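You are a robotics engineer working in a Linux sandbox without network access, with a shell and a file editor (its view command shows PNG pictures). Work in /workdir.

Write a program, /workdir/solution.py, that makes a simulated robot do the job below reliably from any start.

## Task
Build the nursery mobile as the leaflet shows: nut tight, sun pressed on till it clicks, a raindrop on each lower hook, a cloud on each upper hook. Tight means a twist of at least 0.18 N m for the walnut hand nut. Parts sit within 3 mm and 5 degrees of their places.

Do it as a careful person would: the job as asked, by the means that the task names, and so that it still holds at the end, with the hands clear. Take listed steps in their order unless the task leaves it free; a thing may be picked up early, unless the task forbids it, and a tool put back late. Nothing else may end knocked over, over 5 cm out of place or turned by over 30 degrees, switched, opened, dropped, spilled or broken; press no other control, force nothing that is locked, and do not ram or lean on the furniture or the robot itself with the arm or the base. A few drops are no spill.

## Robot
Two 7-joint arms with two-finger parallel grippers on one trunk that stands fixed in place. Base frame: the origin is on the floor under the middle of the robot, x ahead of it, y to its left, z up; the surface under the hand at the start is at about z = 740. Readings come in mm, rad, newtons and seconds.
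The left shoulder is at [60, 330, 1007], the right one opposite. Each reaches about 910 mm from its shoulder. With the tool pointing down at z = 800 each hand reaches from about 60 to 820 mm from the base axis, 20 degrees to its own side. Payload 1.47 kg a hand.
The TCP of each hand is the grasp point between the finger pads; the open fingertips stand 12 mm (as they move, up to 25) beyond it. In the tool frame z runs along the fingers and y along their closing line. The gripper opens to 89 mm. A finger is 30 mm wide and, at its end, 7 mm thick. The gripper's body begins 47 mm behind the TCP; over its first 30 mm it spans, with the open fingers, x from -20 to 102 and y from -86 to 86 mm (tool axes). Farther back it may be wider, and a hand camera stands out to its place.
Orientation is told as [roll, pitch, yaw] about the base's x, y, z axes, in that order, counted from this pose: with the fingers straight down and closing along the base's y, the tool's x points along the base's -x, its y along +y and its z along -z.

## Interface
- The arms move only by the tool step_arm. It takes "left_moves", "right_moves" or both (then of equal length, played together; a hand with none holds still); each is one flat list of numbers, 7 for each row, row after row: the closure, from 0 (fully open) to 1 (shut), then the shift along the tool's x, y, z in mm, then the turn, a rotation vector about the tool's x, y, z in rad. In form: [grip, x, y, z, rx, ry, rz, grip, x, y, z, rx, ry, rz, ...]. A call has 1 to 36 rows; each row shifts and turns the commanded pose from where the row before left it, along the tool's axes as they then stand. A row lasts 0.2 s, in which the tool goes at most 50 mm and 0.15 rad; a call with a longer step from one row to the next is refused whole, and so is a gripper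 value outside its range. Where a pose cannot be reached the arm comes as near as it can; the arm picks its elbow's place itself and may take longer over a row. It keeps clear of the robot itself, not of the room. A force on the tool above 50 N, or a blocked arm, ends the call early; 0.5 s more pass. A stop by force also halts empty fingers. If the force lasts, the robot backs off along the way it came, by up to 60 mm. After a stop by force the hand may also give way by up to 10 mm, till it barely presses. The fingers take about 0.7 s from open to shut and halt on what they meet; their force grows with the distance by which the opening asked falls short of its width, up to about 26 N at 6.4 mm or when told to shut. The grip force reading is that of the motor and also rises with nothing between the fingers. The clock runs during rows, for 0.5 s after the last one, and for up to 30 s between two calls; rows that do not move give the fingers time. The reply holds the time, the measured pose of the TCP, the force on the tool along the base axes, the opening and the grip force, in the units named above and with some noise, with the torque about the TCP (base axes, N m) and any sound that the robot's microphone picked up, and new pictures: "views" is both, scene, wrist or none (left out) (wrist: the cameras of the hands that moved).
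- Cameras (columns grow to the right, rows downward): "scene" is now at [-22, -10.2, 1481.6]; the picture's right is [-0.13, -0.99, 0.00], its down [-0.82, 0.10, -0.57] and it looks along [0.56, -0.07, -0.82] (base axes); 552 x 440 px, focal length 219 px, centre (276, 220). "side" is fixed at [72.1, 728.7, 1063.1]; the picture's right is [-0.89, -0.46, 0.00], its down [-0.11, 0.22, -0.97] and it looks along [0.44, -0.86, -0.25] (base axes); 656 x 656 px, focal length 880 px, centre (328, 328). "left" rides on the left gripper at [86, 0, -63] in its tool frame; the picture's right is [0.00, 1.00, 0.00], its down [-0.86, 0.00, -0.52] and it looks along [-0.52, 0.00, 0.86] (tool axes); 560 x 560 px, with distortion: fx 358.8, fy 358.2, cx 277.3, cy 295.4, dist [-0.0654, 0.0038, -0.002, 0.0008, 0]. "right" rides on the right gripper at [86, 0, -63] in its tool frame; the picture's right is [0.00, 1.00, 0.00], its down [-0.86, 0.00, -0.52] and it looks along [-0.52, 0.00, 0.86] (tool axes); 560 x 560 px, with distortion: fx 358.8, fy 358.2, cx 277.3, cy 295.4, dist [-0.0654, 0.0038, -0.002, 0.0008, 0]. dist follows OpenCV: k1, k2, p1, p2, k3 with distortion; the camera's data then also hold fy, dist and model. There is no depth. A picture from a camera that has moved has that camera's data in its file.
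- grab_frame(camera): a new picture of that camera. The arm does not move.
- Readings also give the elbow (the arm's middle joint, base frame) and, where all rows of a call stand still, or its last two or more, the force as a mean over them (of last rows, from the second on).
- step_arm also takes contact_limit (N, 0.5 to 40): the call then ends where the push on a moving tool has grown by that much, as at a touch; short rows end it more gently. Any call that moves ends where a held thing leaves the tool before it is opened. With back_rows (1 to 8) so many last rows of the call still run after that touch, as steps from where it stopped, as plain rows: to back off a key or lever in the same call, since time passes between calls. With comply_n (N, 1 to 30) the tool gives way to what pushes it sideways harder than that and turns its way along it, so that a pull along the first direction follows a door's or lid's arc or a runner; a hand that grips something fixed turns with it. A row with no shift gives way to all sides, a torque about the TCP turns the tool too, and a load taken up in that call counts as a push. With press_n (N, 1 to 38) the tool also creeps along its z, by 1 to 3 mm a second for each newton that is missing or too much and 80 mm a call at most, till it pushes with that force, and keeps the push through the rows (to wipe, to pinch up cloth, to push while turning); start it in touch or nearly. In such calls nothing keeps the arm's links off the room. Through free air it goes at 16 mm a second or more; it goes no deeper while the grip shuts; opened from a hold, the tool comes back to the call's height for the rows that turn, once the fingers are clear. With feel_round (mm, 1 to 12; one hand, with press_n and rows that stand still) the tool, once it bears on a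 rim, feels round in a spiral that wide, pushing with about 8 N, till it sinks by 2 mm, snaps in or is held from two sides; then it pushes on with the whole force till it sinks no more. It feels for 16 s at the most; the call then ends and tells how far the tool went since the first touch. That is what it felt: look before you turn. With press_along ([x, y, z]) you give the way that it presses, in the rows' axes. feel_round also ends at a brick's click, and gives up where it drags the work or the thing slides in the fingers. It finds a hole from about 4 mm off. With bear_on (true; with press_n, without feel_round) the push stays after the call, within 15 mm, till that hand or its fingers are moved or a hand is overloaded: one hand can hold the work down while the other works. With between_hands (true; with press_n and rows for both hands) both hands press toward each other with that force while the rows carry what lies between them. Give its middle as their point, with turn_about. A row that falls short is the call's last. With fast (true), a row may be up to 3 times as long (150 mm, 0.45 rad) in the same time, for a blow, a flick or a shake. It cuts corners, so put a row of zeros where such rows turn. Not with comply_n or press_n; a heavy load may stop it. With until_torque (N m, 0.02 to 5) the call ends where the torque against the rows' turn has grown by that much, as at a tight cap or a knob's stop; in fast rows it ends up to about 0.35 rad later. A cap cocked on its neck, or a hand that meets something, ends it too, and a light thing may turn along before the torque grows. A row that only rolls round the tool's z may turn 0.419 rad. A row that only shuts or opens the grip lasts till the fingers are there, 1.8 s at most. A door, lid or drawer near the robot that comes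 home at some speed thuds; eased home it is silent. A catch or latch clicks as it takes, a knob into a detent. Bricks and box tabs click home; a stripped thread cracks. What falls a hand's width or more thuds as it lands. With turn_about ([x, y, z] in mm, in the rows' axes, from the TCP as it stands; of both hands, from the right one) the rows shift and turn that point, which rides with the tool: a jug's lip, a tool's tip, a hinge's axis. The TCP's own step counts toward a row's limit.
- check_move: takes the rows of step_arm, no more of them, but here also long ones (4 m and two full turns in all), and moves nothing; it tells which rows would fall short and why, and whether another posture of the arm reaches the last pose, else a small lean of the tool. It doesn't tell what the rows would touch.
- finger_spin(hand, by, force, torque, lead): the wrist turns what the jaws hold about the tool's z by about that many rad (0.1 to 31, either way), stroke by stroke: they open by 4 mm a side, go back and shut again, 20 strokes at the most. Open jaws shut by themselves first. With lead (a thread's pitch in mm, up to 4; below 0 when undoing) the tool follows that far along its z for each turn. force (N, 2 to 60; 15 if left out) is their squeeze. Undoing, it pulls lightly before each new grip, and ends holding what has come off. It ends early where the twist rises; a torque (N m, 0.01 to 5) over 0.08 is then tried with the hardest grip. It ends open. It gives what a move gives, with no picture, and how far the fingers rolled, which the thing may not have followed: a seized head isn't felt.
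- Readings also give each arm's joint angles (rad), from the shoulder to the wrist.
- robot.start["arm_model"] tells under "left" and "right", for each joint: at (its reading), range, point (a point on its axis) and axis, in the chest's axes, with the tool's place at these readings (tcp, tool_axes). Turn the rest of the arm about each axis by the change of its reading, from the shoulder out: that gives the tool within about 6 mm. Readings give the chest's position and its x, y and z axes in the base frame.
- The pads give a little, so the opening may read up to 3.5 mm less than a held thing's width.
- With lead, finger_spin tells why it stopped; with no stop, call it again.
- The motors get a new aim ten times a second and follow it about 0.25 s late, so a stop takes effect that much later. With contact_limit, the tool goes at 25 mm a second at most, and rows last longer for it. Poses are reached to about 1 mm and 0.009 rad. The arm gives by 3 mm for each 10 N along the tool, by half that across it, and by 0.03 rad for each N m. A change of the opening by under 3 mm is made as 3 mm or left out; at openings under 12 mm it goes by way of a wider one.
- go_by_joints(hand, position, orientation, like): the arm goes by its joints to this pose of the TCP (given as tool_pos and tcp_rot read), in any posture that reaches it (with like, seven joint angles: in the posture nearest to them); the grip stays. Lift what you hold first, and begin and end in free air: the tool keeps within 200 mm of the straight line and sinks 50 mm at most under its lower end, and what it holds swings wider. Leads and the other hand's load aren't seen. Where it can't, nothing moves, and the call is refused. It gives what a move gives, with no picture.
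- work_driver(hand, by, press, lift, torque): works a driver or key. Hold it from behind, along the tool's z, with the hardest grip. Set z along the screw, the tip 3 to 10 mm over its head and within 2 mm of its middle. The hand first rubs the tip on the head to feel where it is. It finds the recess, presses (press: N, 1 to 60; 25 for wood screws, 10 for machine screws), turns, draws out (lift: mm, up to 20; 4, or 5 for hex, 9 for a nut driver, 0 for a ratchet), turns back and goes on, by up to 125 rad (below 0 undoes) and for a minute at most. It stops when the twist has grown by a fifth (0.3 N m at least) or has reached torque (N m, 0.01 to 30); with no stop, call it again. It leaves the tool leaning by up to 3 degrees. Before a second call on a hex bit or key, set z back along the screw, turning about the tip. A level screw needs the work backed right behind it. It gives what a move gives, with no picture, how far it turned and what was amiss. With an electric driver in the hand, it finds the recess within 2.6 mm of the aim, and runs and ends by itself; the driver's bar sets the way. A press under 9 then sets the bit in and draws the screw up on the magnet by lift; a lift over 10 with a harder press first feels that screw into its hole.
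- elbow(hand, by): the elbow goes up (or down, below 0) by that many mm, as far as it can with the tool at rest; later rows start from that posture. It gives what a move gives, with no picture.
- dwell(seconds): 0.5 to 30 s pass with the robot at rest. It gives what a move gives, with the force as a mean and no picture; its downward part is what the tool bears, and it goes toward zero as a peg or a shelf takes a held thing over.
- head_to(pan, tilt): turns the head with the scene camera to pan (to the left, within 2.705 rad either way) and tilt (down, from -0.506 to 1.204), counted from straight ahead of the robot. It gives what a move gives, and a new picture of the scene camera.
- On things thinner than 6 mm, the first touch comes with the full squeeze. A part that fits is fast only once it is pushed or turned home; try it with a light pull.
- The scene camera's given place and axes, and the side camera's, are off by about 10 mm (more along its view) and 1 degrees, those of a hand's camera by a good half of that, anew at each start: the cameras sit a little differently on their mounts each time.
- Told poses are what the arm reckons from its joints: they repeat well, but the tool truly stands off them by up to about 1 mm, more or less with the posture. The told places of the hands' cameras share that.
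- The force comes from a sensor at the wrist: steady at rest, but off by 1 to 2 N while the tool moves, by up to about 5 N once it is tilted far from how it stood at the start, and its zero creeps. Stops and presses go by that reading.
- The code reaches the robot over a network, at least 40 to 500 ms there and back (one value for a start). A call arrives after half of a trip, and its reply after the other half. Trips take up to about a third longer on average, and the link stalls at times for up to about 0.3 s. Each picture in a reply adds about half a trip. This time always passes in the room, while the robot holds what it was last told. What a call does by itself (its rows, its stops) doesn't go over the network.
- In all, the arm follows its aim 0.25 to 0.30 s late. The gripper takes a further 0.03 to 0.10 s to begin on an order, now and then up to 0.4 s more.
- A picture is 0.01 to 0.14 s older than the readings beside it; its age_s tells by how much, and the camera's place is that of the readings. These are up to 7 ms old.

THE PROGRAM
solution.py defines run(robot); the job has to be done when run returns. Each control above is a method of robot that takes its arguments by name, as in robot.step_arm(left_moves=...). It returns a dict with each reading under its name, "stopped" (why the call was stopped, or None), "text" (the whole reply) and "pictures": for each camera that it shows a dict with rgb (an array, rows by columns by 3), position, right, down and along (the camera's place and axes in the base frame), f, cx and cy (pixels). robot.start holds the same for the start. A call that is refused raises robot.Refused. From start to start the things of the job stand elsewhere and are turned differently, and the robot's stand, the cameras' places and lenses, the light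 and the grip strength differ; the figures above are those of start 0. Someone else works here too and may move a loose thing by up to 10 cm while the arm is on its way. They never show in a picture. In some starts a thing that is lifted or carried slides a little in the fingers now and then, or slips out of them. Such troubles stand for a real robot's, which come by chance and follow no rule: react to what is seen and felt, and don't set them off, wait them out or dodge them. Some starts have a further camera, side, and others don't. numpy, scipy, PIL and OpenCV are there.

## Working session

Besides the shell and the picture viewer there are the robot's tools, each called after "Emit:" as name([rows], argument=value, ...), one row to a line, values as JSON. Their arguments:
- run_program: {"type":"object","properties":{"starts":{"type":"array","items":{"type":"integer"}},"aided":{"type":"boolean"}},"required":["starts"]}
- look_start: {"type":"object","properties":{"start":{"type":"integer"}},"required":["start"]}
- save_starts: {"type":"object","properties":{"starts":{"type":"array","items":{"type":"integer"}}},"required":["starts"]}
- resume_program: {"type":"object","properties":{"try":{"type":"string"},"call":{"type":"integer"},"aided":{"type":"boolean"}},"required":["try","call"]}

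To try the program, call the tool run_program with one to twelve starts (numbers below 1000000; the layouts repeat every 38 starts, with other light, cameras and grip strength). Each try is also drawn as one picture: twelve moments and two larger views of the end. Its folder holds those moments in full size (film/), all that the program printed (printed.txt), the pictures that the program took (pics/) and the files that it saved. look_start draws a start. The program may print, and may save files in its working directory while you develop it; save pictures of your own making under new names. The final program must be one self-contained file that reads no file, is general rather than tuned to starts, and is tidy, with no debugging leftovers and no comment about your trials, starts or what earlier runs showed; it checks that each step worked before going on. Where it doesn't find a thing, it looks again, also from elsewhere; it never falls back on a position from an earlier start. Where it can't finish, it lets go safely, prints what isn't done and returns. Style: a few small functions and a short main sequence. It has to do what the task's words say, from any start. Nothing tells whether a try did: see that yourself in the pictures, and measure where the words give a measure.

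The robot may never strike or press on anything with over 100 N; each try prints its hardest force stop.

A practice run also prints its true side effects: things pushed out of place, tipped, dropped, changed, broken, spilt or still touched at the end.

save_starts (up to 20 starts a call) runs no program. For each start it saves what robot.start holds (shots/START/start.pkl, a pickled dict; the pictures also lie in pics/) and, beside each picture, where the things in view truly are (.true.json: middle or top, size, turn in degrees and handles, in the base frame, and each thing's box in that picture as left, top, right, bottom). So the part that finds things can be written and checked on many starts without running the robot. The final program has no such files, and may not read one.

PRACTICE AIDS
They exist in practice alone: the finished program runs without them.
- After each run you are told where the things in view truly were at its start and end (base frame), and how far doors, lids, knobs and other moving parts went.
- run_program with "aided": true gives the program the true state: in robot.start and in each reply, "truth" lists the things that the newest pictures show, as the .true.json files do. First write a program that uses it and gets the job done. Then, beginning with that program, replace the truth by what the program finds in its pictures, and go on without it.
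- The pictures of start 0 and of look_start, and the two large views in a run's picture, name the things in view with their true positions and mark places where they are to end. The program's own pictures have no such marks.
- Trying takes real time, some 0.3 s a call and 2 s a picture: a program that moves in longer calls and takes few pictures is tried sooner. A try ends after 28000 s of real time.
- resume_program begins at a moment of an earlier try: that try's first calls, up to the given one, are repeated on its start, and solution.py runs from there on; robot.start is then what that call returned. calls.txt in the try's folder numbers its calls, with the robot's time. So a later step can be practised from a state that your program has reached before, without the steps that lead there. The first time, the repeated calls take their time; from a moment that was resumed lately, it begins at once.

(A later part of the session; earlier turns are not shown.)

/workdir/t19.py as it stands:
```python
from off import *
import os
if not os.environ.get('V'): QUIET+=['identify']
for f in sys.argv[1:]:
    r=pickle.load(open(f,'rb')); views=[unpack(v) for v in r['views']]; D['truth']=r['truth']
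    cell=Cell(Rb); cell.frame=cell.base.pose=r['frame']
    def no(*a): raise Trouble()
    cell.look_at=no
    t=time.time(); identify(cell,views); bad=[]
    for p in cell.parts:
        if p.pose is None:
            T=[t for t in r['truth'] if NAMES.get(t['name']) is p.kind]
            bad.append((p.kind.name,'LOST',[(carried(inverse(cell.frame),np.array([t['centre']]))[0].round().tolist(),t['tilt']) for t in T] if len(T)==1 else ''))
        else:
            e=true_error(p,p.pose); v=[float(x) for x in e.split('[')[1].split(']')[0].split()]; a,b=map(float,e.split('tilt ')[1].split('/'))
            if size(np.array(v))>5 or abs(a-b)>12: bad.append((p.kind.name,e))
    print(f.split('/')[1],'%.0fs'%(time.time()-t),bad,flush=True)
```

```bash
cd /workdir && export OMP_NUM_THREADS=1 && timeout 500 python t19.py runs/029_start52/rec_068_survey.pkl runs/029_start52/rec_086_survey.pkl runs/029_start39/rec_*survey.pkl 2>&1 | cut -c1-300; ls runs | tail -15
```

```text
029_start52 15s []
029_start52 14s [('nut', 'TRUE e[225.6 337.6 -1.4] yaw 0 tilt 64/0')]
029_start39 15s []
029_start39 15s [('post', 'LOST', [([0.0, 0.0, 107.0], 0)]), ('sun', 'TRUE e[-0.4 -0.5 -3.1] yaw -3 tilt 18/0')]
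029_start39 16s [('post', 'LOST', [([0.0, 0.0, 107.0], 0)])]
029_start39 17s [('post', 'TRUE e[117.7 107.1 -1.4] yaw -0 tilt 0/0'), ('teal ring', 'LOST', [([0.0, 0.0, 29.0], 0)])]
029_start39 47s [('post', 'TRUE e[117.2 106.6 -1.4] yaw 1 tilt 0/0'), ('teal ring', 'LOST', [([2.0, -2.0, 29.0], 0)]), ('large cross', 'LOST', [([2.0, -1.0, 111.0], 0)]), ('sleeve', 'LOST', [([2.0, -2.0, 138.0], 0)]), ('small cross', 'LOST', [([2.0, -1.0, 168.0], 0)]), ('red ring', 'LOST', [([1.0, -
029_start39 40s [('post', 'TRUE e[117.2 106.9 -1.4] yaw 1 tilt 0/0'), ('teal ring', 'LOST', [([2.0, -2.0, 29.0], 0)]), ('large cross', 'LOST', [([2.0, -1.0, 111.0], 0)]), ('sleeve', 'LOST', [([2.0, -2.0, 138.0], 0)]), ('small cross', 'LOST', [([2.0, -1.0, 168.0], 0)]), ('red ring', 'LOST', [([1.0, -
029_start59
030_start39
031_start10
031_start11
031_start13
031_start14
031_start15
031_start16
031_start3
031_start5
031_start6
031_start7
031_start8
031_start9
032_start39
```

Emit:
run_program(starts=[17,18,22,23,25,26,28,29,30,32,33,36], aided=true)

```text
start 17: the program ran to its end; ended at 693 s after 406 calls; force stops 0; side effects: none; picture: runs/033_start17/film.png
truly, at the start (base frame, mm): mobile post middle [578.0, 199.0, 852.0], turned -91.0 degrees; teal felt ring middle [566.0, 340.0, 752.0], turned -91.0 degrees; large hook cross middle [385.0, 284.0, 756.0], turned -91.0 degrees; white spacer sleeve middle [354.0, 49.0, 769.0], turned -143.0 degrees; small hook cross middle [530.0, -110.0, 756.0], turned -91.0 degrees; red spacer ring middle [304.0, -86.0, 752.0], turned -153.0 degrees; blue felt raindrop middle [313.0, -4.0, 779.0], turned 42.0 degrees; white felt cloud middle [356.0, -66.0, 774.0], turned -91.0 degrees; blue felt raindrop middle [318.0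, 100.0, 779.0], turned 34.0 degrees; white felt cloud middle [484.0, -230.0, 768.0], turned -146.0 degrees; blue felt raindrop middle [298.0, -149.0, 779.0], turned 94.0 degrees; white felt cloud middle [418.0, -67.0, 774.0], turned -91.0 degrees; blue felt raindrop middle [406.0, -237.0, 772.0], turned -145.0 degrees; white felt cloud middle [346.0, -147.0, 774.0], turned 126.0 degrees; walnut hand nut middle [328.0, -228.0, 747.0], turned -71.0 degrees; yellow felt sun middle [562.0, 114.0, 762.0], turned 91.0 degrees
truly, at the end (base frame, mm): mobile post middle [460.0, 92.0, 854.0], turned -91.0 degrees; teal felt ring middle [565.0, 334.0, 752.0], turned -78.0 degrees; large hook cross middle [385.0, 284.0, 756.0], turned -91.0 degrees; white spacer sleeve middle [354.0, 49.0, 769.0], turned -143.0 degrees; small hook cross middle [530.0, -110.0, 756.0], turned -91.0 degrees; red spacer ring middle [304.0, -86.0, 752.0], turned -153.0 degrees; blue felt raindrop middle [313.0, -4.0, 779.0], turned 42.0 degrees; white felt cloud middle [356.0, -66.0, 774.0], turned -91.0 degrees; blue felt raindrop middle [279.0, 66.0, 779.0], turned 0.0 degrees; white felt cloud middle [484.0, -230.0, 768.0], turned -146.0 degrees; blue felt raindrop middle [298.0, -149.0, 779.0], turned 94.0 degrees; white felt cloud middle [418.0, -67.0, 774.0], turned -91.0 degrees; blue felt raindrop middle [406.0, -237.0, 772.0], turned -145.0 degrees; white felt cloud middle [346.0, -147.0, 774.0], turned 126.0 degrees; walnut hand nut middle [328.0, -228.0, 747.0], turned -71.0 degrees; yellow felt sun middle [281.0, 156.0, 762.0], turned -37.0 degrees
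stack: the teal ring does not go over the shoulder of the post
stack: the teal ring is not in the hand
stack: the teal ring is not in the hand
stack: the teal ring does not go over the shoulder of the post
Not finished, because the teal ring does not go over the shoulder of the post. Not in place: teal ring, large cross, sleeve, small cross, red ring, nut, sun, raindrop, cloud, raindrop, cloud, raindrop, cloud, raindrop, cloud.

start 18: the program ran to its end; ended at 787 s after 447 calls; force stops 0; side effects: none; picture: runs/033_start18/film.png
truly, at the start (base frame, mm): mobile post middle [528.0, 149.0, 852.0], turned -91.0 degrees; teal felt ring middle [516.0, 289.0, 752.0], turned -91.0 degrees; large hook cross middle [335.0, 234.0, 756.0], turned -91.0 degrees; white spacer sleeve middle [514.0, 214.0, 769.0], turned -91.0 degrees; small hook cross middle [480.0, -160.0, 756.0], turned -91.0 degrees; red spacer ring middle [307.0, -87.0, 752.0], turned 0.0 degrees; blue felt raindrop middle [234.0, -154.0, 779.0], turned -124.0 degrees; white felt cloud middle [437.0, -63.0, 774.0], turned 108.0 degrees; blue felt raindrop middle [304.0, -39.0, 779.0], turned -112.0 degrees; white felt cloud middle [296.0, 20.0, 774.0], turned 168.0 degrees; blue felt raindrop middle [363.0, -74.0, 779.0], turned -121.0 degrees; white felt cloud middle [365.0, -151.0, 774.0], turned -8.0 degrees; blue felt raindrop middle [261.0, -254.0, 779.0], turned -134.0 degrees; white felt cloud middle [352.0, -271.0, 771.0], turned -58.0 degrees; walnut hand nut middle [240.0, 22.0, 754.0], turned -4.0 degrees; yellow felt sun middle [523.0, 84.0, 762.0], turned 136.0 degrees
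truly, at the end (base frame, mm): mobile post middle [410.0, 42.0, 854.0], turned -92.0 degrees; teal felt ring middle [500.0, 331.0, 771.0], turned -30.0 degrees; large hook cross middle [335.0, 234.0, 756.0], turned -91.0 degrees; white spacer sleeve middle [514.0, 214.0, 769.0], turned -91.0 degrees; small hook cross middle [480.0, -160.0, 756.0], turned -91.0 degrees; red spacer ring middle [307.0, -87.0, 752.0], turned 0.0 degrees; blue felt raindrop middle [234.0, -154.0, 779.0], turned -124.0 degrees; white felt cloud middle [287.0, -135.0, 774.0], turned -180.0 degrees; blue felt raindrop middle [304.0, -39.0, 779.0], turned -112.0 degrees; white felt cloud middle [226.0, -73.0, 774.0], turned 180.0 degrees; blue felt raindrop middle [286.0, -197.0, 779.0], turned 178.0 degrees; white felt cloud middle [365.0, -151.0, 774.0], turned -8.0 degrees; blue felt raindrop middle [261.0, -254.0, 779.0], turned -134.0 degrees; white felt cloud middle [352.0, -271.0, 771.0], turned -58.0 degrees; walnut hand nut middle [240.0, 22.0, 754.0], turned -4.0 degrees; yellow felt sun middle [231.0, 107.0, 762.0], turned 179.0 degrees
stack: the teal ring does not go over the shoulder of the post
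stack: the teal ring is not in the hand
stack: the teal ring does not go over the shoulder of the post
stack: the teal ring does not go over the shoulder of the post
Not finished, because the teal ring does not go over the shoulder of the post. Not in place: teal ring, large cross, sleeve, small cross, red ring, nut, sun, raindrop, cloud, raindrop, cloud, raindrop, cloud, raindrop, cloud.

start 22: the program ran to its end; ended at 534 s after 314 calls; force stops 0; side effects: none; picture: runs/033_start22/film.png
truly, at the start (base frame, mm): mobile post middle [578.0, 199.0, 852.0], turned -91.0 degrees; teal felt ring middle [539.0, 309.0, 752.0], turned -35.0 degrees; large hook cross middle [385.0, 284.0, 756.0], turned -91.0 degrees; white spacer sleeve middle [645.0, 326.0, 769.0], turned 36.0 degrees; small hook cross middle [530.0, -110.0, 756.0], turned -91.0 degrees; red spacer ring middle [328.0, 150.0, 752.0], turned 22.0 degrees; blue felt raindrop middle [349.0, 3.0, 779.0], turned 111.0 degrees; white felt cloud middle [498.0, -198.0, 774.0], turned -159.0 degrees; blue felt raindrop middle [290.0, -9.0, 779.0], turned 17.0 degrees; white felt cloud middle [430.0, -236.0, 767.0], turned 173.0 degrees; blue felt raindrop middle [345.0, -99.0, 779.0], turned -132.0 degrees; white felt cloud middle [363.0, -49.0, 774.0], turned 164.0 degrees; blue felt raindrop middle [275.0, -253.0, 748.0], turned 175.0 degrees; white felt cloud middle [396.0, -156.0, 774.0], turned 80.0 degrees; walnut hand nut middle [295.0, 86.0, 754.0], turned -91.0 degrees; yellow felt sun middle [587.0, -21.0, 762.0], turned -91.0 degrees
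truly, at the end (base frame, mm): mobile post middle [314.0, 73.0, 759.0], turned -30.0 degrees; teal felt ring middle [549.0, 321.0, 752.0], turned -33.0 degrees; large hook cross middle [385.0, 284.0, 756.0], turned -91.0 degrees; white spacer sleeve middle [645.0, 326.0, 769.0], turned 36.0 degrees; small hook cross middle [530.0, -110.0, 756.0], turned -91.0 degrees; red spacer ring middle [328.0, 150.0, 752.0], turned 22.0 degrees; blue felt raindrop middle [349.0, 3.0, 779.0], turned 112.0 degrees; white felt cloud middle [498.0, -198.0, 774.0], turned -159.0 degrees; blue felt raindrop middle [260.0, 9.0, 779.0], turned 48.0 degrees; white felt cloud middle [430.0, -236.0, 767.0], turned 173.0 degrees; blue felt raindrop middle [345.0, -99.0, 779.0], turned -132.0 degrees; white felt cloud middle [363.0, -49.0, 774.0], turned 164.0 degrees; blue felt raindrop middle [275.0, -253.0, 748.0], turned 175.0 degrees; white felt cloud middle [396.0, -156.0, 774.0], turned 80.0 degrees; walnut hand nut middle [293.0, 86.0, 754.0], turned -90.0 degrees; yellow felt sun middle [587.0, -21.0, 762.0], turned -91.0 degrees
stack: the teal ring does not go over the shoulder of the post
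stack: the teal ring does not go over the shoulder of the post
stack: the post is not where it was
stack: the post is not where it was
Not finished, because the post is not where it was. Not in place: teal ring, large cross, sleeve, small cross, red ring, nut, sun, raindrop, cloud, raindrop, cloud, raindrop, cloud, raindrop, cloud.

start 23: the program ran to its end; ended at 1059 s after 495 calls; force stops 0; side effects: none; picture: runs/033_start23/film.png
truly, at the start (base frame, mm): mobile post middle [578.0, 199.0, 852.0], turned -91.0 degrees; teal felt ring middle [566.0, 340.0, 752.0], turned -91.0 degrees; large hook cross middle [385.0, 284.0, 756.0], turned -91.0 degrees; white spacer sleeve middle [547.0, 270.0, 769.0], turned 158.0 degrees; small hook cross middle [530.0, -110.0, 756.0], turned -91.0 degrees; red spacer ring middle [323.0, 132.0, 752.0], turned -77.0 degrees; blue felt raindrop middle [288.0, -144.0, 779.0], turned -60.0 degrees; white felt cloud middle [349.0, -91.0, 774.0], turned 13.0 degrees; blue felt raindrop middle [400.0, -27.0, 779.0], turned -106.0 degrees; white felt cloud middle [353.0, -174.0, 774.0], turned -173.0 degrees; blue felt raindrop middle [379.0, -228.0, 772.0], turned -67.0 degrees; white felt cloud middle [459.0, -227.0, 770.0], turned -56.0 degrees; blue felt raindrop middle [325.0, -239.0, 772.0], turned 154.0 degrees; white felt cloud middle [416.0, -155.0, 774.0], turned -91.0 degrees; walnut hand nut middle [309.0, -16.0, 754.0], turned -71.0 degrees; yellow felt sun middle [562.0, -17.0, 762.0], turned 91.0 degrees
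truly, at the end (base frame, mm): mobile post middle [460.0, 92.0, 854.0], turned -93.0 degrees; teal felt ring middle [461.0, 92.0, 776.0], turned 107.0 degrees; large hook cross middle [460.0, 91.0, 858.0], turned -93.0 degrees; white spacer sleeve middle [460.0, 92.0, 885.0], turned 132.0 degrees; small hook cross middle [460.0, 92.0, 915.0], turned -93.0 degrees; red spacer ring middle [460.0, 92.0, 926.0], turned -129.0 degrees; blue felt raindrop middle [456.0, 12.0, 825.0], turned -3.0 degrees; white felt cloud middle [499.0, 48.0, 887.0], turned 42.0 degrees; blue felt raindrop middle [464.0, 171.0, 825.0], turned 177.0 degrees; white felt cloud middle [417.0, 53.0, 887.0], turned -48.0 degrees; blue felt raindrop middle [380.0, 96.0, 825.0], turned -93.0 degrees; white felt cloud middle [504.0, 130.0, 887.0], turned -48.0 degrees; blue felt raindrop middle [540.0, 87.0, 825.0], turned 87.0 degrees; white felt cloud middle [422.0, 135.0, 887.0], turned 41.0 degrees; walnut hand nut middle [460.0, 92.0, 938.0], turned -72.0 degrees; yellow felt sun middle [460.0, 92.0, 964.0], turned 105.0 degrees

start 25: the program ran to its end; ended at 581 s after 332 calls; force stops 0; side effects: none; picture: runs/033_start25/film.png
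truly, at the start (base frame, mm): mobile post middle [578.0, 199.0, 852.0], turned -91.0 degrees; teal felt ring middle [566.0, 340.0, 752.0], turned -91.0 degrees; large hook cross middle [385.0, 284.0, 756.0], turned -91.0 degrees; white spacer sleeve middle [564.0, 265.0, 769.0], turned -91.0 degrees; small hook cross middle [530.0, -110.0, 756.0], turned -91.0 degrees; red spacer ring middle [281.0, -120.0, 752.0], turned 108.0 degrees; blue felt raindrop middle [408.0, -139.0, 779.0], turned 160.0 degrees; white felt cloud middle [347.0, -235.0, 767.0], turned -120.0 degrees; blue felt raindrop middle [358.0, 66.0, 779.0], turned -134.0 degrees; white felt cloud middle [413.0, -223.0, 767.0], turned 24.0 degrees; blue felt raindrop middle [398.0, -2.0, 779.0], turned 83.0 degrees; white felt cloud middle [432.0, -66.0, 774.0], turned 174.0 degrees; blue felt raindrop middle [298.0, -199.0, 779.0], turned 82.0 degrees; white felt cloud middle [497.0, -208.0, 774.0], turned -30.0 degrees; walnut hand nut middle [309.0, -48.0, 754.0], turned -64.0 degrees; yellow felt sun middle [581.0, 148.0, 762.0], turned 86.0 degrees
truly, at the end (base frame, mm): mobile post middle [537.0, 153.0, 853.0], turned -87.0 degrees; teal felt ring middle [522.0, 291.0, 752.0], turned -87.0 degrees; large hook cross middle [344.0, 223.0, 756.0], turned -88.0 degrees; white spacer sleeve middle [525.0, 216.0, 769.0], turned -87.0 degrees; small hook cross middle [516.0, -159.0, 756.0], turned -88.0 degrees; red spacer ring middle [268.0, -187.0, 752.0], turned 111.0 degrees; blue felt raindrop middle [397.0, -195.0, 779.0], turned 164.0 degrees; white felt cloud middle [340.0, -277.0, 767.0], turned -174.0 degrees; blue felt raindrop middle [332.0, 6.0, 779.0], turned -130.0 degrees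; white felt cloud middle [405.0, -292.0, 748.0], turned 1.0 degrees; blue felt raindrop middle [377.0, -59.0, 779.0], turned 87.0 degrees; white felt cloud middle [416.0, -121.0, 774.0], turned 178.0 degrees; blue felt raindrop middle [291.0, -264.0, 779.0], turned 86.0 degrees; white felt cloud middle [479.0, -288.0, 748.0], turned -5.0 degrees; walnut hand nut middle [292.0, -111.0, 754.0], turned -60.0 degrees; yellow felt sun middle [550.0, 102.0, 762.0], turned 90.0 degrees
make_room: the left arm fell short: None
make_room: the left arm fell short: None
make_room: the left arm fell short: None
make_room: the left arm fell short: None
Not finished, because the left arm fell short: None. Not in place: post, teal ring, large cross, sleeve, small cross, red ring, nut, sun, raindrop, cloud, raindrop, cloud, raindrop, cloud, raindrop, cloud.

start 26: the program ran to its end; ended at 1323 s after 629 calls; force stops 0; side effects: none; picture: runs/033_start26/film.png
truly, at the start (base frame, mm): mobile post middle [528.0, 99.0, 852.0], turned -91.0 degrees; teal felt ring middle [516.0, 240.0, 752.0], turned -91.0 degrees; large hook cross middle [335.0, 184.0, 756.0], turned -91.0 degrees; white spacer sleeve middle [536.0, 170.0, 769.0], turned -73.0 degrees; small hook cross middle [480.0, -210.0, 756.0], turned -91.0 degrees; red spacer ring middle [283.0, -113.0, 752.0], turned 176.0 degrees; blue felt raindrop middle [288.0, -260.0, 779.0], turned 43.0 degrees; white felt cloud middle [306.0, -166.0, 774.0], turned -91.0 degrees; blue felt raindrop middle [367.0, -354.0, 748.0], turned -176.0 degrees; white felt cloud middle [359.0, -145.0, 774.0], turned -83.0 degrees; blue felt raindrop middle [227.0, -176.0, 779.0], turned -61.0 degrees;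 white felt cloud middle [465.0, -300.0, 774.0], turned 172.0 degrees; blue felt raindrop middle [239.0, -263.0, 779.0], turned -91.0 degrees; white felt cloud middle [346.0, -249.0, 774.0], turned 152.0 degrees; walnut hand nut middle [280.0, 4.0, 754.0], turned -138.0 degrees; yellow felt sun middle [523.0, -23.0, 762.0], turned 60.0 degrees
truly, at the end (base frame, mm): mobile post middle [410.0, -9.0, 854.0], turned -92.0 degrees; teal felt ring middle [411.0, -9.0, 776.0], turned 162.0 degrees; large hook cross middle [410.0, -9.0, 858.0], turned -93.0 degrees; white spacer sleeve middle [410.0, -9.0, 885.0], turned -161.0 degrees; small hook cross middle [410.0, -8.0, 915.0], turned -93.0 degrees; red spacer ring middle [410.0, -8.0, 926.0], turned -51.0 degrees; blue felt raindrop middle [331.0, -5.0, 825.0], turned -93.0 degrees; white felt cloud middle [453.0, 30.0, 887.0], turned -48.0 degrees; blue felt raindrop middle [414.0, 71.0, 825.0], turned -3.0 degrees; white felt cloud middle [371.0, 35.0, 887.0], turned -138.0 degrees; blue felt raindrop middle [490.0, -13.0, 825.0], turned 87.0 degrees; white felt cloud middle [367.0, -48.0, 887.0], turned -48.0 degrees; blue felt raindrop middle [406.0, -88.0, 825.0], turned 177.0 degrees; white felt cloud middle [449.0, -51.0, 887.0], turned -137.0 degrees; walnut hand nut middle [410.0, -9.0, 938.0], turned -140.0 degrees; yellow felt sun middle [410.0, -9.0, 964.0], turned -72.0 degrees
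stack: the teal ring is not in the hand
hang: the cloud is not in the hand

start 28: the program ran to its end; ended at 365 s after 201 calls; force stops 0; side effects: none; picture: runs/033_start28/film.png
truly, at the start (base frame, mm): mobile post middle [628.0, 149.0, 852.0], turned -91.0 degrees; teal felt ring middle [616.0, 290.0, 752.0], turned -91.0 degrees; large hook cross middle [435.0, 234.0, 756.0], turned -91.0 degrees; white spacer sleeve middle [693.0, 290.0, 769.0], turned -72.0 degrees; small hook cross middle [580.0, -160.0, 756.0], turned -91.0 degrees; red spacer ring middle [394.0, -68.0, 752.0], turned -33.0 degrees; blue felt raindrop middle [443.0, -57.0, 779.0], turned -157.0 degrees; white felt cloud middle [327.0, -161.0, 774.0], turned 84.0 degrees; blue felt raindrop middle [394.0, -175.0, 779.0], turned -3.0 degrees; white felt cloud middle [371.0, -219.0, 774.0], turned 15.0 degrees; blue felt raindrop middle [552.0, -279.0, 772.0], turned 143.0 degrees; white felt cloud middle [468.0, -117.0, 774.0], turned -91.0 degrees; blue felt raindrop middle [341.0, -278.0, 772.0], turned -6.0 degrees; white felt cloud middle [436.0, -256.0, 774.0], turned 58.0 degrees; walnut hand nut middle [403.0, 61.0, 754.0], turned -73.0 degrees; yellow felt sun middle [623.0, 67.0, 762.0], turned -148.0 degrees
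truly, at the end (base frame, mm): mobile post middle [510.0, 42.0, 854.0], turned -91.0 degrees; teal felt ring middle [616.0, 290.0, 752.0], turned -91.0 degrees; large hook cross middle [435.0, 234.0, 756.0], turned -91.0 degrees; white spacer sleeve middle [693.0, 290.0, 769.0], turned -72.0 degrees; small hook cross middle [580.0, -160.0, 756.0], turned -91.0 degrees; red spacer ring middle [394.0, -68.0, 752.0], turned -33.0 degrees; blue felt raindrop middle [443.0, -57.0, 779.0], turned -157.0 degrees; white felt cloud middle [327.0, -161.0, 774.0], turned 84.0 degrees; blue felt raindrop middle [394.0, -175.0, 779.0], turned -3.0 degrees; white felt cloud middle [371.0, -219.0, 774.0], turned 15.0 degrees; blue felt raindrop middle [552.0, -279.0, 772.0], turned 143.0 degrees; white felt cloud middle [468.0, -117.0, 774.0], turned -91.0 degrees; blue felt raindrop middle [341.0, -278.0, 772.0], turned -6.0 degrees; white felt cloud middle [436.0, -256.0, 774.0], turned 58.0 degrees; walnut hand nut middle [331.0, 75.0, 754.0], turned -73.0 degrees; yellow felt sun middle [329.0, -12.0, 762.0], turned -108.0 degrees
stack: the right arm fell short: stopped (right hand): the arm was blocked (forearm on something outside); the commanded pose is now the measured one
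stack: the right arm fell short: stopped (right hand): the arm was blocked (forearm on something outside); the commanded pose is now the measured one
stack: the right arm fell short: stopped (right hand): the arm was blocked (forearm on something outside); the commanded pose is now the measured one
stack: the right arm fell short: stopped (right hand): the arm was blocked (forearm on something outside); the commanded pose is now the measured one
Not finished, because the right arm fell short: stopped (right hand): the arm was blocked (forearm on something outside); the commanded pose is now the measured one. Not in place: teal ring, large cross, sleeve, small cross, red ring, nut, sun, raindrop, cloud, raindrop, cloud, raindrop, cloud, raindrop, cloud.

start 29: the program ran to its end; ended at 1295 s after 549 calls; force stops 0; side effects: none; picture: runs/033_start29/film.png
truly, at the start (base frame, mm): mobile post middle [528.0, 199.0, 852.0], turned -91.0 degrees; teal felt ring middle [516.0, 340.0, 752.0], turned -91.0 degrees; large hook cross middle [335.0, 284.0, 756.0], turned -91.0 degrees; white spacer sleeve middle [514.0, 265.0, 769.0], turned -91.0 degrees; small hook cross middle [480.0, -110.0, 756.0], turned -91.0 degrees; red spacer ring middle [273.0, 22.0, 752.0], turned 49.0 degrees; blue felt raindrop middle [323.0, -239.0, 772.0], turned 65.0 degrees; white felt cloud middle [251.0, -194.0, 774.0], turned -34.0 degrees; blue felt raindrop middle [344.0, -131.0, 779.0], turned -159.0 degrees; white felt cloud middle [297.0, 104.0, 774.0], turned -8.0 degrees; blue felt raindrop middle [419.0, -202.0, 779.0], turned 49.0 degrees; white felt cloud middle [250.0, -107.0, 774.0], turned 74.0 degrees; blue felt raindrop middle [294.0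, 158.0, 779.0], turned -90.0 degrees; white felt cloud middle [430.0, -19.0, 774.0], turned -162.0 degrees; walnut hand nut middle [230.0, 75.0, 754.0], turned 165.0 degrees; yellow felt sun middle [519.0, 82.0, 762.0], turned -70.0 degrees
truly, at the end (base frame, mm): mobile post middle [411.0, 91.0, 854.0], turned -93.0 degrees; teal felt ring middle [411.0, 92.0, 776.0], turned -94.0 degrees; large hook cross middle [411.0, 91.0, 858.0], turned -94.0 degrees; white spacer sleeve middle [411.0, 91.0, 885.0], turned -71.0 degrees; small hook cross middle [411.0, 91.0, 915.0], turned -93.0 degrees; red spacer ring middle [411.0, 91.0, 926.0], turned 132.0 degrees; blue felt raindrop middle [331.0, 96.0, 825.0], turned 86.0 degrees; white felt cloud middle [450.0, 47.0, 887.0], turned 42.0 degrees; blue felt raindrop middle [416.0, 170.0, 825.0], turned 176.0 degrees; white felt cloud middle [372.0, 134.0, 887.0], turned -138.0 degrees; blue felt raindrop middle [491.0, 86.0, 825.0], turned 86.0 degrees; white felt cloud middle [367.0, 52.0, 887.0], turned 132.0 degrees; blue felt raindrop middle [406.0, 11.0, 825.0], turned 176.0 degrees; white felt cloud middle [454.0, 129.0, 887.0], turned 132.0 degrees; walnut hand nut middle [411.0, 91.0, 938.0], turned -127.0 degrees; yellow felt sun middle [411.0, 91.0, 964.0], turned 107.0 degrees
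stack: the teal ring is not where it was

start 30: the program ran to its end; ended at 717 s after 367 calls; force stops 0; side effects: none; picture: runs/033_start30/film.png
truly, at the start (base frame, mm): mobile post middle [578.0, 99.0, 852.0], turned -91.0 degrees; teal felt ring middle [566.0, 240.0, 752.0], turned -91.0 degrees; large hook cross middle [371.0, 273.0, 756.0], turned 91.0 degrees; white spacer sleeve middle [544.0, 153.0, 769.0], turned 110.0 degrees; small hook cross middle [530.0, -210.0, 756.0], turned -91.0 degrees; red spacer ring middle [381.0, 128.0, 752.0], turned 60.0 degrees; blue felt raindrop middle [329.0, 63.0, 779.0], turned 41.0 degrees; white felt cloud middle [440.0, -346.0, 751.0], turned 179.0 degrees; blue felt raindrop middle [283.0, -353.0, 748.0], turned -172.0 degrees; white felt cloud middle [347.0, -133.0, 774.0], turned 139.0 degrees; blue felt raindrop middle [337.0, -254.0, 779.0], turned 99.0 degrees; white felt cloud middle [337.0, -197.0, 774.0], turned 62.0 degrees; blue felt raindrop middle [346.0, -73.0, 779.0], turned -1.0 degrees; white felt cloud middle [411.0, -118.0, 774.0], turned -134.0 degrees; walnut hand nut middle [304.0, 117.0, 754.0], turned -50.0 degrees; yellow felt sun middle [578.0, -3.0, 762.0], turned 92.0 degrees
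truly, at the end (base frame, mm): mobile post middle [460.0, -8.0, 854.0], turned -91.0 degrees; teal felt ring middle [441.0, 117.0, 752.0], turned 175.0 degrees; large hook cross middle [371.0, 273.0, 756.0], turned 91.0 degrees; white spacer sleeve middle [544.0, 153.0, 769.0], turned 110.0 degrees; small hook cross middle [530.0, -210.0, 756.0], turned -91.0 degrees; red spacer ring middle [381.0, 128.0, 752.0], turned 60.0 degrees; blue felt raindrop middle [329.0, 63.0, 779.0], turned 41.0 degrees; white felt cloud middle [440.0, -346.0, 751.0], turned 179.0 degrees; blue felt raindrop middle [283.0, -353.0, 748.0], turned -172.0 degrees; white felt cloud middle [347.0, -133.0, 774.0], turned 139.0 degrees; blue felt raindrop middle [337.0, -254.0, 779.0], turned 99.0 degrees; white felt cloud middle [337.0, -197.0, 774.0], turned 62.0 degrees; blue felt raindrop middle [277.0, -154.0, 779.0], turned 0.0 degrees; white felt cloud middle [411.0, -118.0, 774.0], turned -134.0 degrees; walnut hand nut middle [304.0, 117.0, 754.0], turned -50.0 degrees; yellow felt sun middle [278.0, -35.0, 762.0], turned 109.0 degrees
stack: the teal ring does not go over the shoulder of the post
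stack: the teal ring does not go over the shoulder of the post
stack: the teal ring does not go over the shoulder of the post
stack: the teal ring is not in the hand
Not finished, because the teal ring is not in the hand. Not in place: teal ring, large cross, sleeve, small cross, red ring, nut, sun, raindrop, cloud, raindrop, cloud, raindrop, cloud, raindrop, cloud.

start 32: the program ran to its end; ended at 647 s after 453 calls; force stops 0; side effects: none; picture: runs/033_start32/film.png
truly, at the start (base frame, mm): mobile post middle [578.0, 199.0, 852.0], turned -91.0 degrees; teal felt ring middle [566.0, 340.0, 752.0], turned -91.0 degrees; large hook cross middle [385.0, 284.0, 756.0], turned -91.0 degrees; white spacer sleeve middle [583.0, 261.0, 769.0], turned 145.0 degrees; small hook cross middle [530.0, -110.0, 756.0], turned -91.0 degrees; red spacer ring middle [344.0, -72.0, 752.0], turned 128.0 degrees; blue felt raindrop middle [293.0, 11.0, 779.0], turned -91.0 degrees; white felt cloud middle [367.0, -14.0, 774.0], turned -137.0 degrees; blue felt raindrop middle [292.0, -81.0, 779.0], turned 105.0 degrees; white felt cloud middle [425.0, -154.0, 774.0], turned 35.0 degrees; blue felt raindrop middle [396.0, -235.0, 772.0], turned -60.0 degrees; white felt cloud middle [435.0, -70.0, 774.0], turned 127.0 degrees; blue felt raindrop middle [486.0, -243.0, 772.0], turned -87.0 degrees; white felt cloud middle [495.0, -16.0, 774.0], turned 1.0 degrees; walnut hand nut middle [302.0, 71.0, 754.0], turned -123.0 degrees; yellow felt sun middle [574.0, 64.0, 762.0], turned 133.0 degrees
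truly, at the end (base frame, mm): mobile post middle [555.0, 297.0, 759.0], turned 115.0 degrees; teal felt ring middle [566.0, 340.0, 752.0], turned -91.0 degrees; large hook cross middle [385.0, 284.0, 756.0], turned -91.0 degrees; white spacer sleeve middle [583.0, 261.0, 769.0], turned 145.0 degrees; small hook cross middle [530.0, -110.0, 756.0], turned -91.0 degrees; red spacer ring middle [344.0, -72.0, 752.0], turned 128.0 degrees; blue felt raindrop middle [293.0, 11.0, 779.0], turned -91.0 degrees; white felt cloud middle [367.0, -14.0, 774.0], turned -137.0 degrees; blue felt raindrop middle [292.0, -81.0, 779.0], turned 105.0 degrees; white felt cloud middle [425.0, -154.0, 774.0], turned 35.0 degrees; blue felt raindrop middle [396.0, -235.0, 772.0], turned -60.0 degrees; white felt cloud middle [435.0, -70.0, 774.0], turned 127.0 degrees; blue felt raindrop middle [486.0, -243.0, 772.0], turned -87.0 degrees; white felt cloud middle [335.0, -175.0, 774.0], turned 0.0 degrees; walnut hand nut middle [302.0, 71.0, 754.0], turned -123.0 degrees; yellow felt sun middle [282.0, 155.0, 762.0], turned -110.0 degrees
stack: the post does not go in
stack: the post is not where it was
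stack: the post is not where it was
stack: the post is not where it was
Not finished, because the post is not where it was. Not in place: post, teal ring, large cross, sleeve, small cross, red ring, nut, sun, raindrop, cloud, raindrop, cloud, raindrop, cloud, raindrop, cloud.

start 33: the program ran to its end; ended at 766 s after 416 calls; force stops 0; side effects: none; picture: runs/033_start33/film.png
truly, at the start (base frame, mm): mobile post middle [528.0, 149.0, 852.0], turned -91.0 degrees; teal felt ring middle [516.0, 290.0, 752.0], turned -91.0 degrees; large hook cross middle [335.0, 234.0, 756.0], turned -91.0 degrees; white spacer sleeve middle [514.0, 215.0, 769.0], turned -91.0 degrees; small hook cross middle [480.0, -160.0, 756.0], turned -91.0 degrees; red spacer ring middle [246.0, 101.0, 752.0], turned -91.0 degrees; blue felt raindrop middle [251.0, -295.0, 772.0], turned -30.0 degrees; white felt cloud middle [339.0, -114.0, 774.0], turned 94.0 degrees; blue felt raindrop middle [305.0, -54.0, 779.0], turned -135.0 degrees; white felt cloud middle [313.0, -177.0, 774.0], turned 157.0 degrees; blue felt raindrop middle [304.0, 61.0, 779.0], turned 111.0 degrees; white felt cloud middle [330.0, -290.0, 767.0], turned -38.0 degrees; blue felt raindrop middle [258.0, -37.0, 779.0], turned -78.0 degrees; white felt cloud middle [247.0, -129.0, 774.0], turned 72.0 degrees; walnut hand nut middle [245.0, 36.0, 754.0], turned -91.0 degrees; yellow felt sun middle [537.0, -71.0, 762.0], turned -91.0 degrees
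truly, at the end (base frame, mm): mobile post middle [411.0, 41.0, 854.0], turned -92.0 degrees; teal felt ring middle [476.0, 311.0, 752.0], turned -77.0 degrees; large hook cross middle [335.0, 234.0, 756.0], turned -91.0 degrees; white spacer sleeve middle [514.0, 215.0, 769.0], turned -91.0 degrees; small hook cross middle [480.0, -160.0, 756.0], turned -91.0 degrees; red spacer ring middle [246.0, 101.0, 752.0], turned -91.0 degrees; blue felt raindrop middle [251.0, -295.0, 772.0], turned -30.0 degrees; white felt cloud middle [339.0, -114.0, 774.0], turned 94.0 degrees; blue felt raindrop middle [375.0, -227.0, 779.0], turned -179.0 degrees; white felt cloud middle [313.0, -177.0, 774.0], turned 157.0 degrees; blue felt raindrop middle [223.0, -224.0, 779.0], turned 180.0 degrees; white felt cloud middle [330.0, -290.0, 767.0], turned -38.0 degrees; blue felt raindrop middle [258.0, -37.0, 779.0], turned -78.0 degrees; white felt cloud middle [247.0, -129.0, 774.0], turned 72.0 degrees; walnut hand nut middle [245.0, 36.0, 754.0], turned -91.0 degrees; yellow felt sun middle [537.0, -71.0, 762.0], turned -91.0 degrees
stack: the teal ring does not go over the shoulder of the post
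stack: the teal ring does not go over the shoulder of the post
stack: the teal ring is not where it was
stack: the teal ring does not go over the shoulder of the post
Not finished, because the teal ring does not go over the shoulder of the post. Not in place: teal ring, large cross, sleeve, small cross, red ring, nut, sun, raindrop, cloud, raindrop, cloud, raindrop, cloud, raindrop, cloud.

start 36: the program ran to its end; ended at 629 s after 365 calls; force stops 0; side effects: none; picture: runs/033_start36/film.png
truly, at the start (base frame, mm): mobile post middle [628.0, 149.0, 852.0], turned -91.0 degrees; teal felt ring middle [616.0, 290.0, 752.0], turned -91.0 degrees; large hook cross middle [435.0, 234.0, 756.0], turned -91.0 degrees; white spacer sleeve middle [594.0, 227.0, 769.0], turned -171.0 degrees; small hook cross middle [562.0, -141.0, 756.0], turned -91.0 degrees; red spacer ring middle [404.0, 4.0, 752.0], turned -118.0 degrees; blue felt raindrop middle [544.0, -253.0, 779.0], turned -109.0 degrees; white felt cloud middle [451.0, -77.0, 774.0], turned 168.0 degrees; blue felt raindrop middle [394.0, -58.0, 779.0], turned -71.0 degrees; white felt cloud middle [428.0, -189.0, 774.0], turned 91.0 degrees; blue felt raindrop middle [341.0, -26.0, 779.0], turned -6.0 degrees; white felt cloud middle [352.0, -291.0, 767.0], turned 23.0 degrees; blue felt raindrop middle [339.0, -213.0, 779.0], turned -91.0 degrees; white felt cloud middle [440.0, -250.0, 774.0], turned -82.0 degrees; walnut hand nut middle [335.0, 77.0, 754.0], turned 23.0 degrees; yellow felt sun middle [629.0, -41.0, 762.0], turned -81.0 degrees
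truly, at the end (base frame, mm): mobile post middle [520.0, 48.0, 874.0], turned -84.0 degrees; teal felt ring middle [398.0, 106.0, 752.0], turned -62.0 degrees; large hook cross middle [435.0, 234.0, 756.0], turned -91.0 degrees; white spacer sleeve middle [594.0, 227.0, 769.0], turned -171.0 degrees; small hook cross middle [562.0, -141.0, 756.0], turned -91.0 degrees; red spacer ring middle [326.0, -105.0, 752.0], turned -106.0 degrees; blue felt raindrop middle [544.0, -253.0, 779.0], turned -109.0 degrees; white felt cloud middle [451.0, -77.0, 774.0], turned 168.0 degrees; blue felt raindrop middle [394.0, -58.0, 779.0], turned -71.0 degrees; white felt cloud middle [428.0, -189.0, 774.0], turned 91.0 degrees; blue felt raindrop middle [341.0, -26.0, 779.0], turned -6.0 degrees; white felt cloud middle [352.0, -291.0, 767.0], turned 23.0 degrees; blue felt raindrop middle [339.0, -213.0, 779.0], turned -91.0 degrees; white felt cloud middle [440.0, -250.0, 774.0], turned -82.0 degrees; walnut hand nut middle [335.0, 77.0, 754.0], turned 23.0 degrees; yellow felt sun middle [385.0, -135.0, 762.0], turned 2.0 degrees
stack: the teal ring does not go over the shoulder of the post
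stack: the teal ring does not go over the shoulder of the post
stack: the post is not where it was
stack: the teal ring is not in the hand
Not finished, because the teal ring is not in the hand. Not in place: teal ring, large cross, sleeve, small cross, red ring, nut, sun, raindrop, cloud, raindrop, cloud, raindrop, cloud, raindrop, cloud.
```

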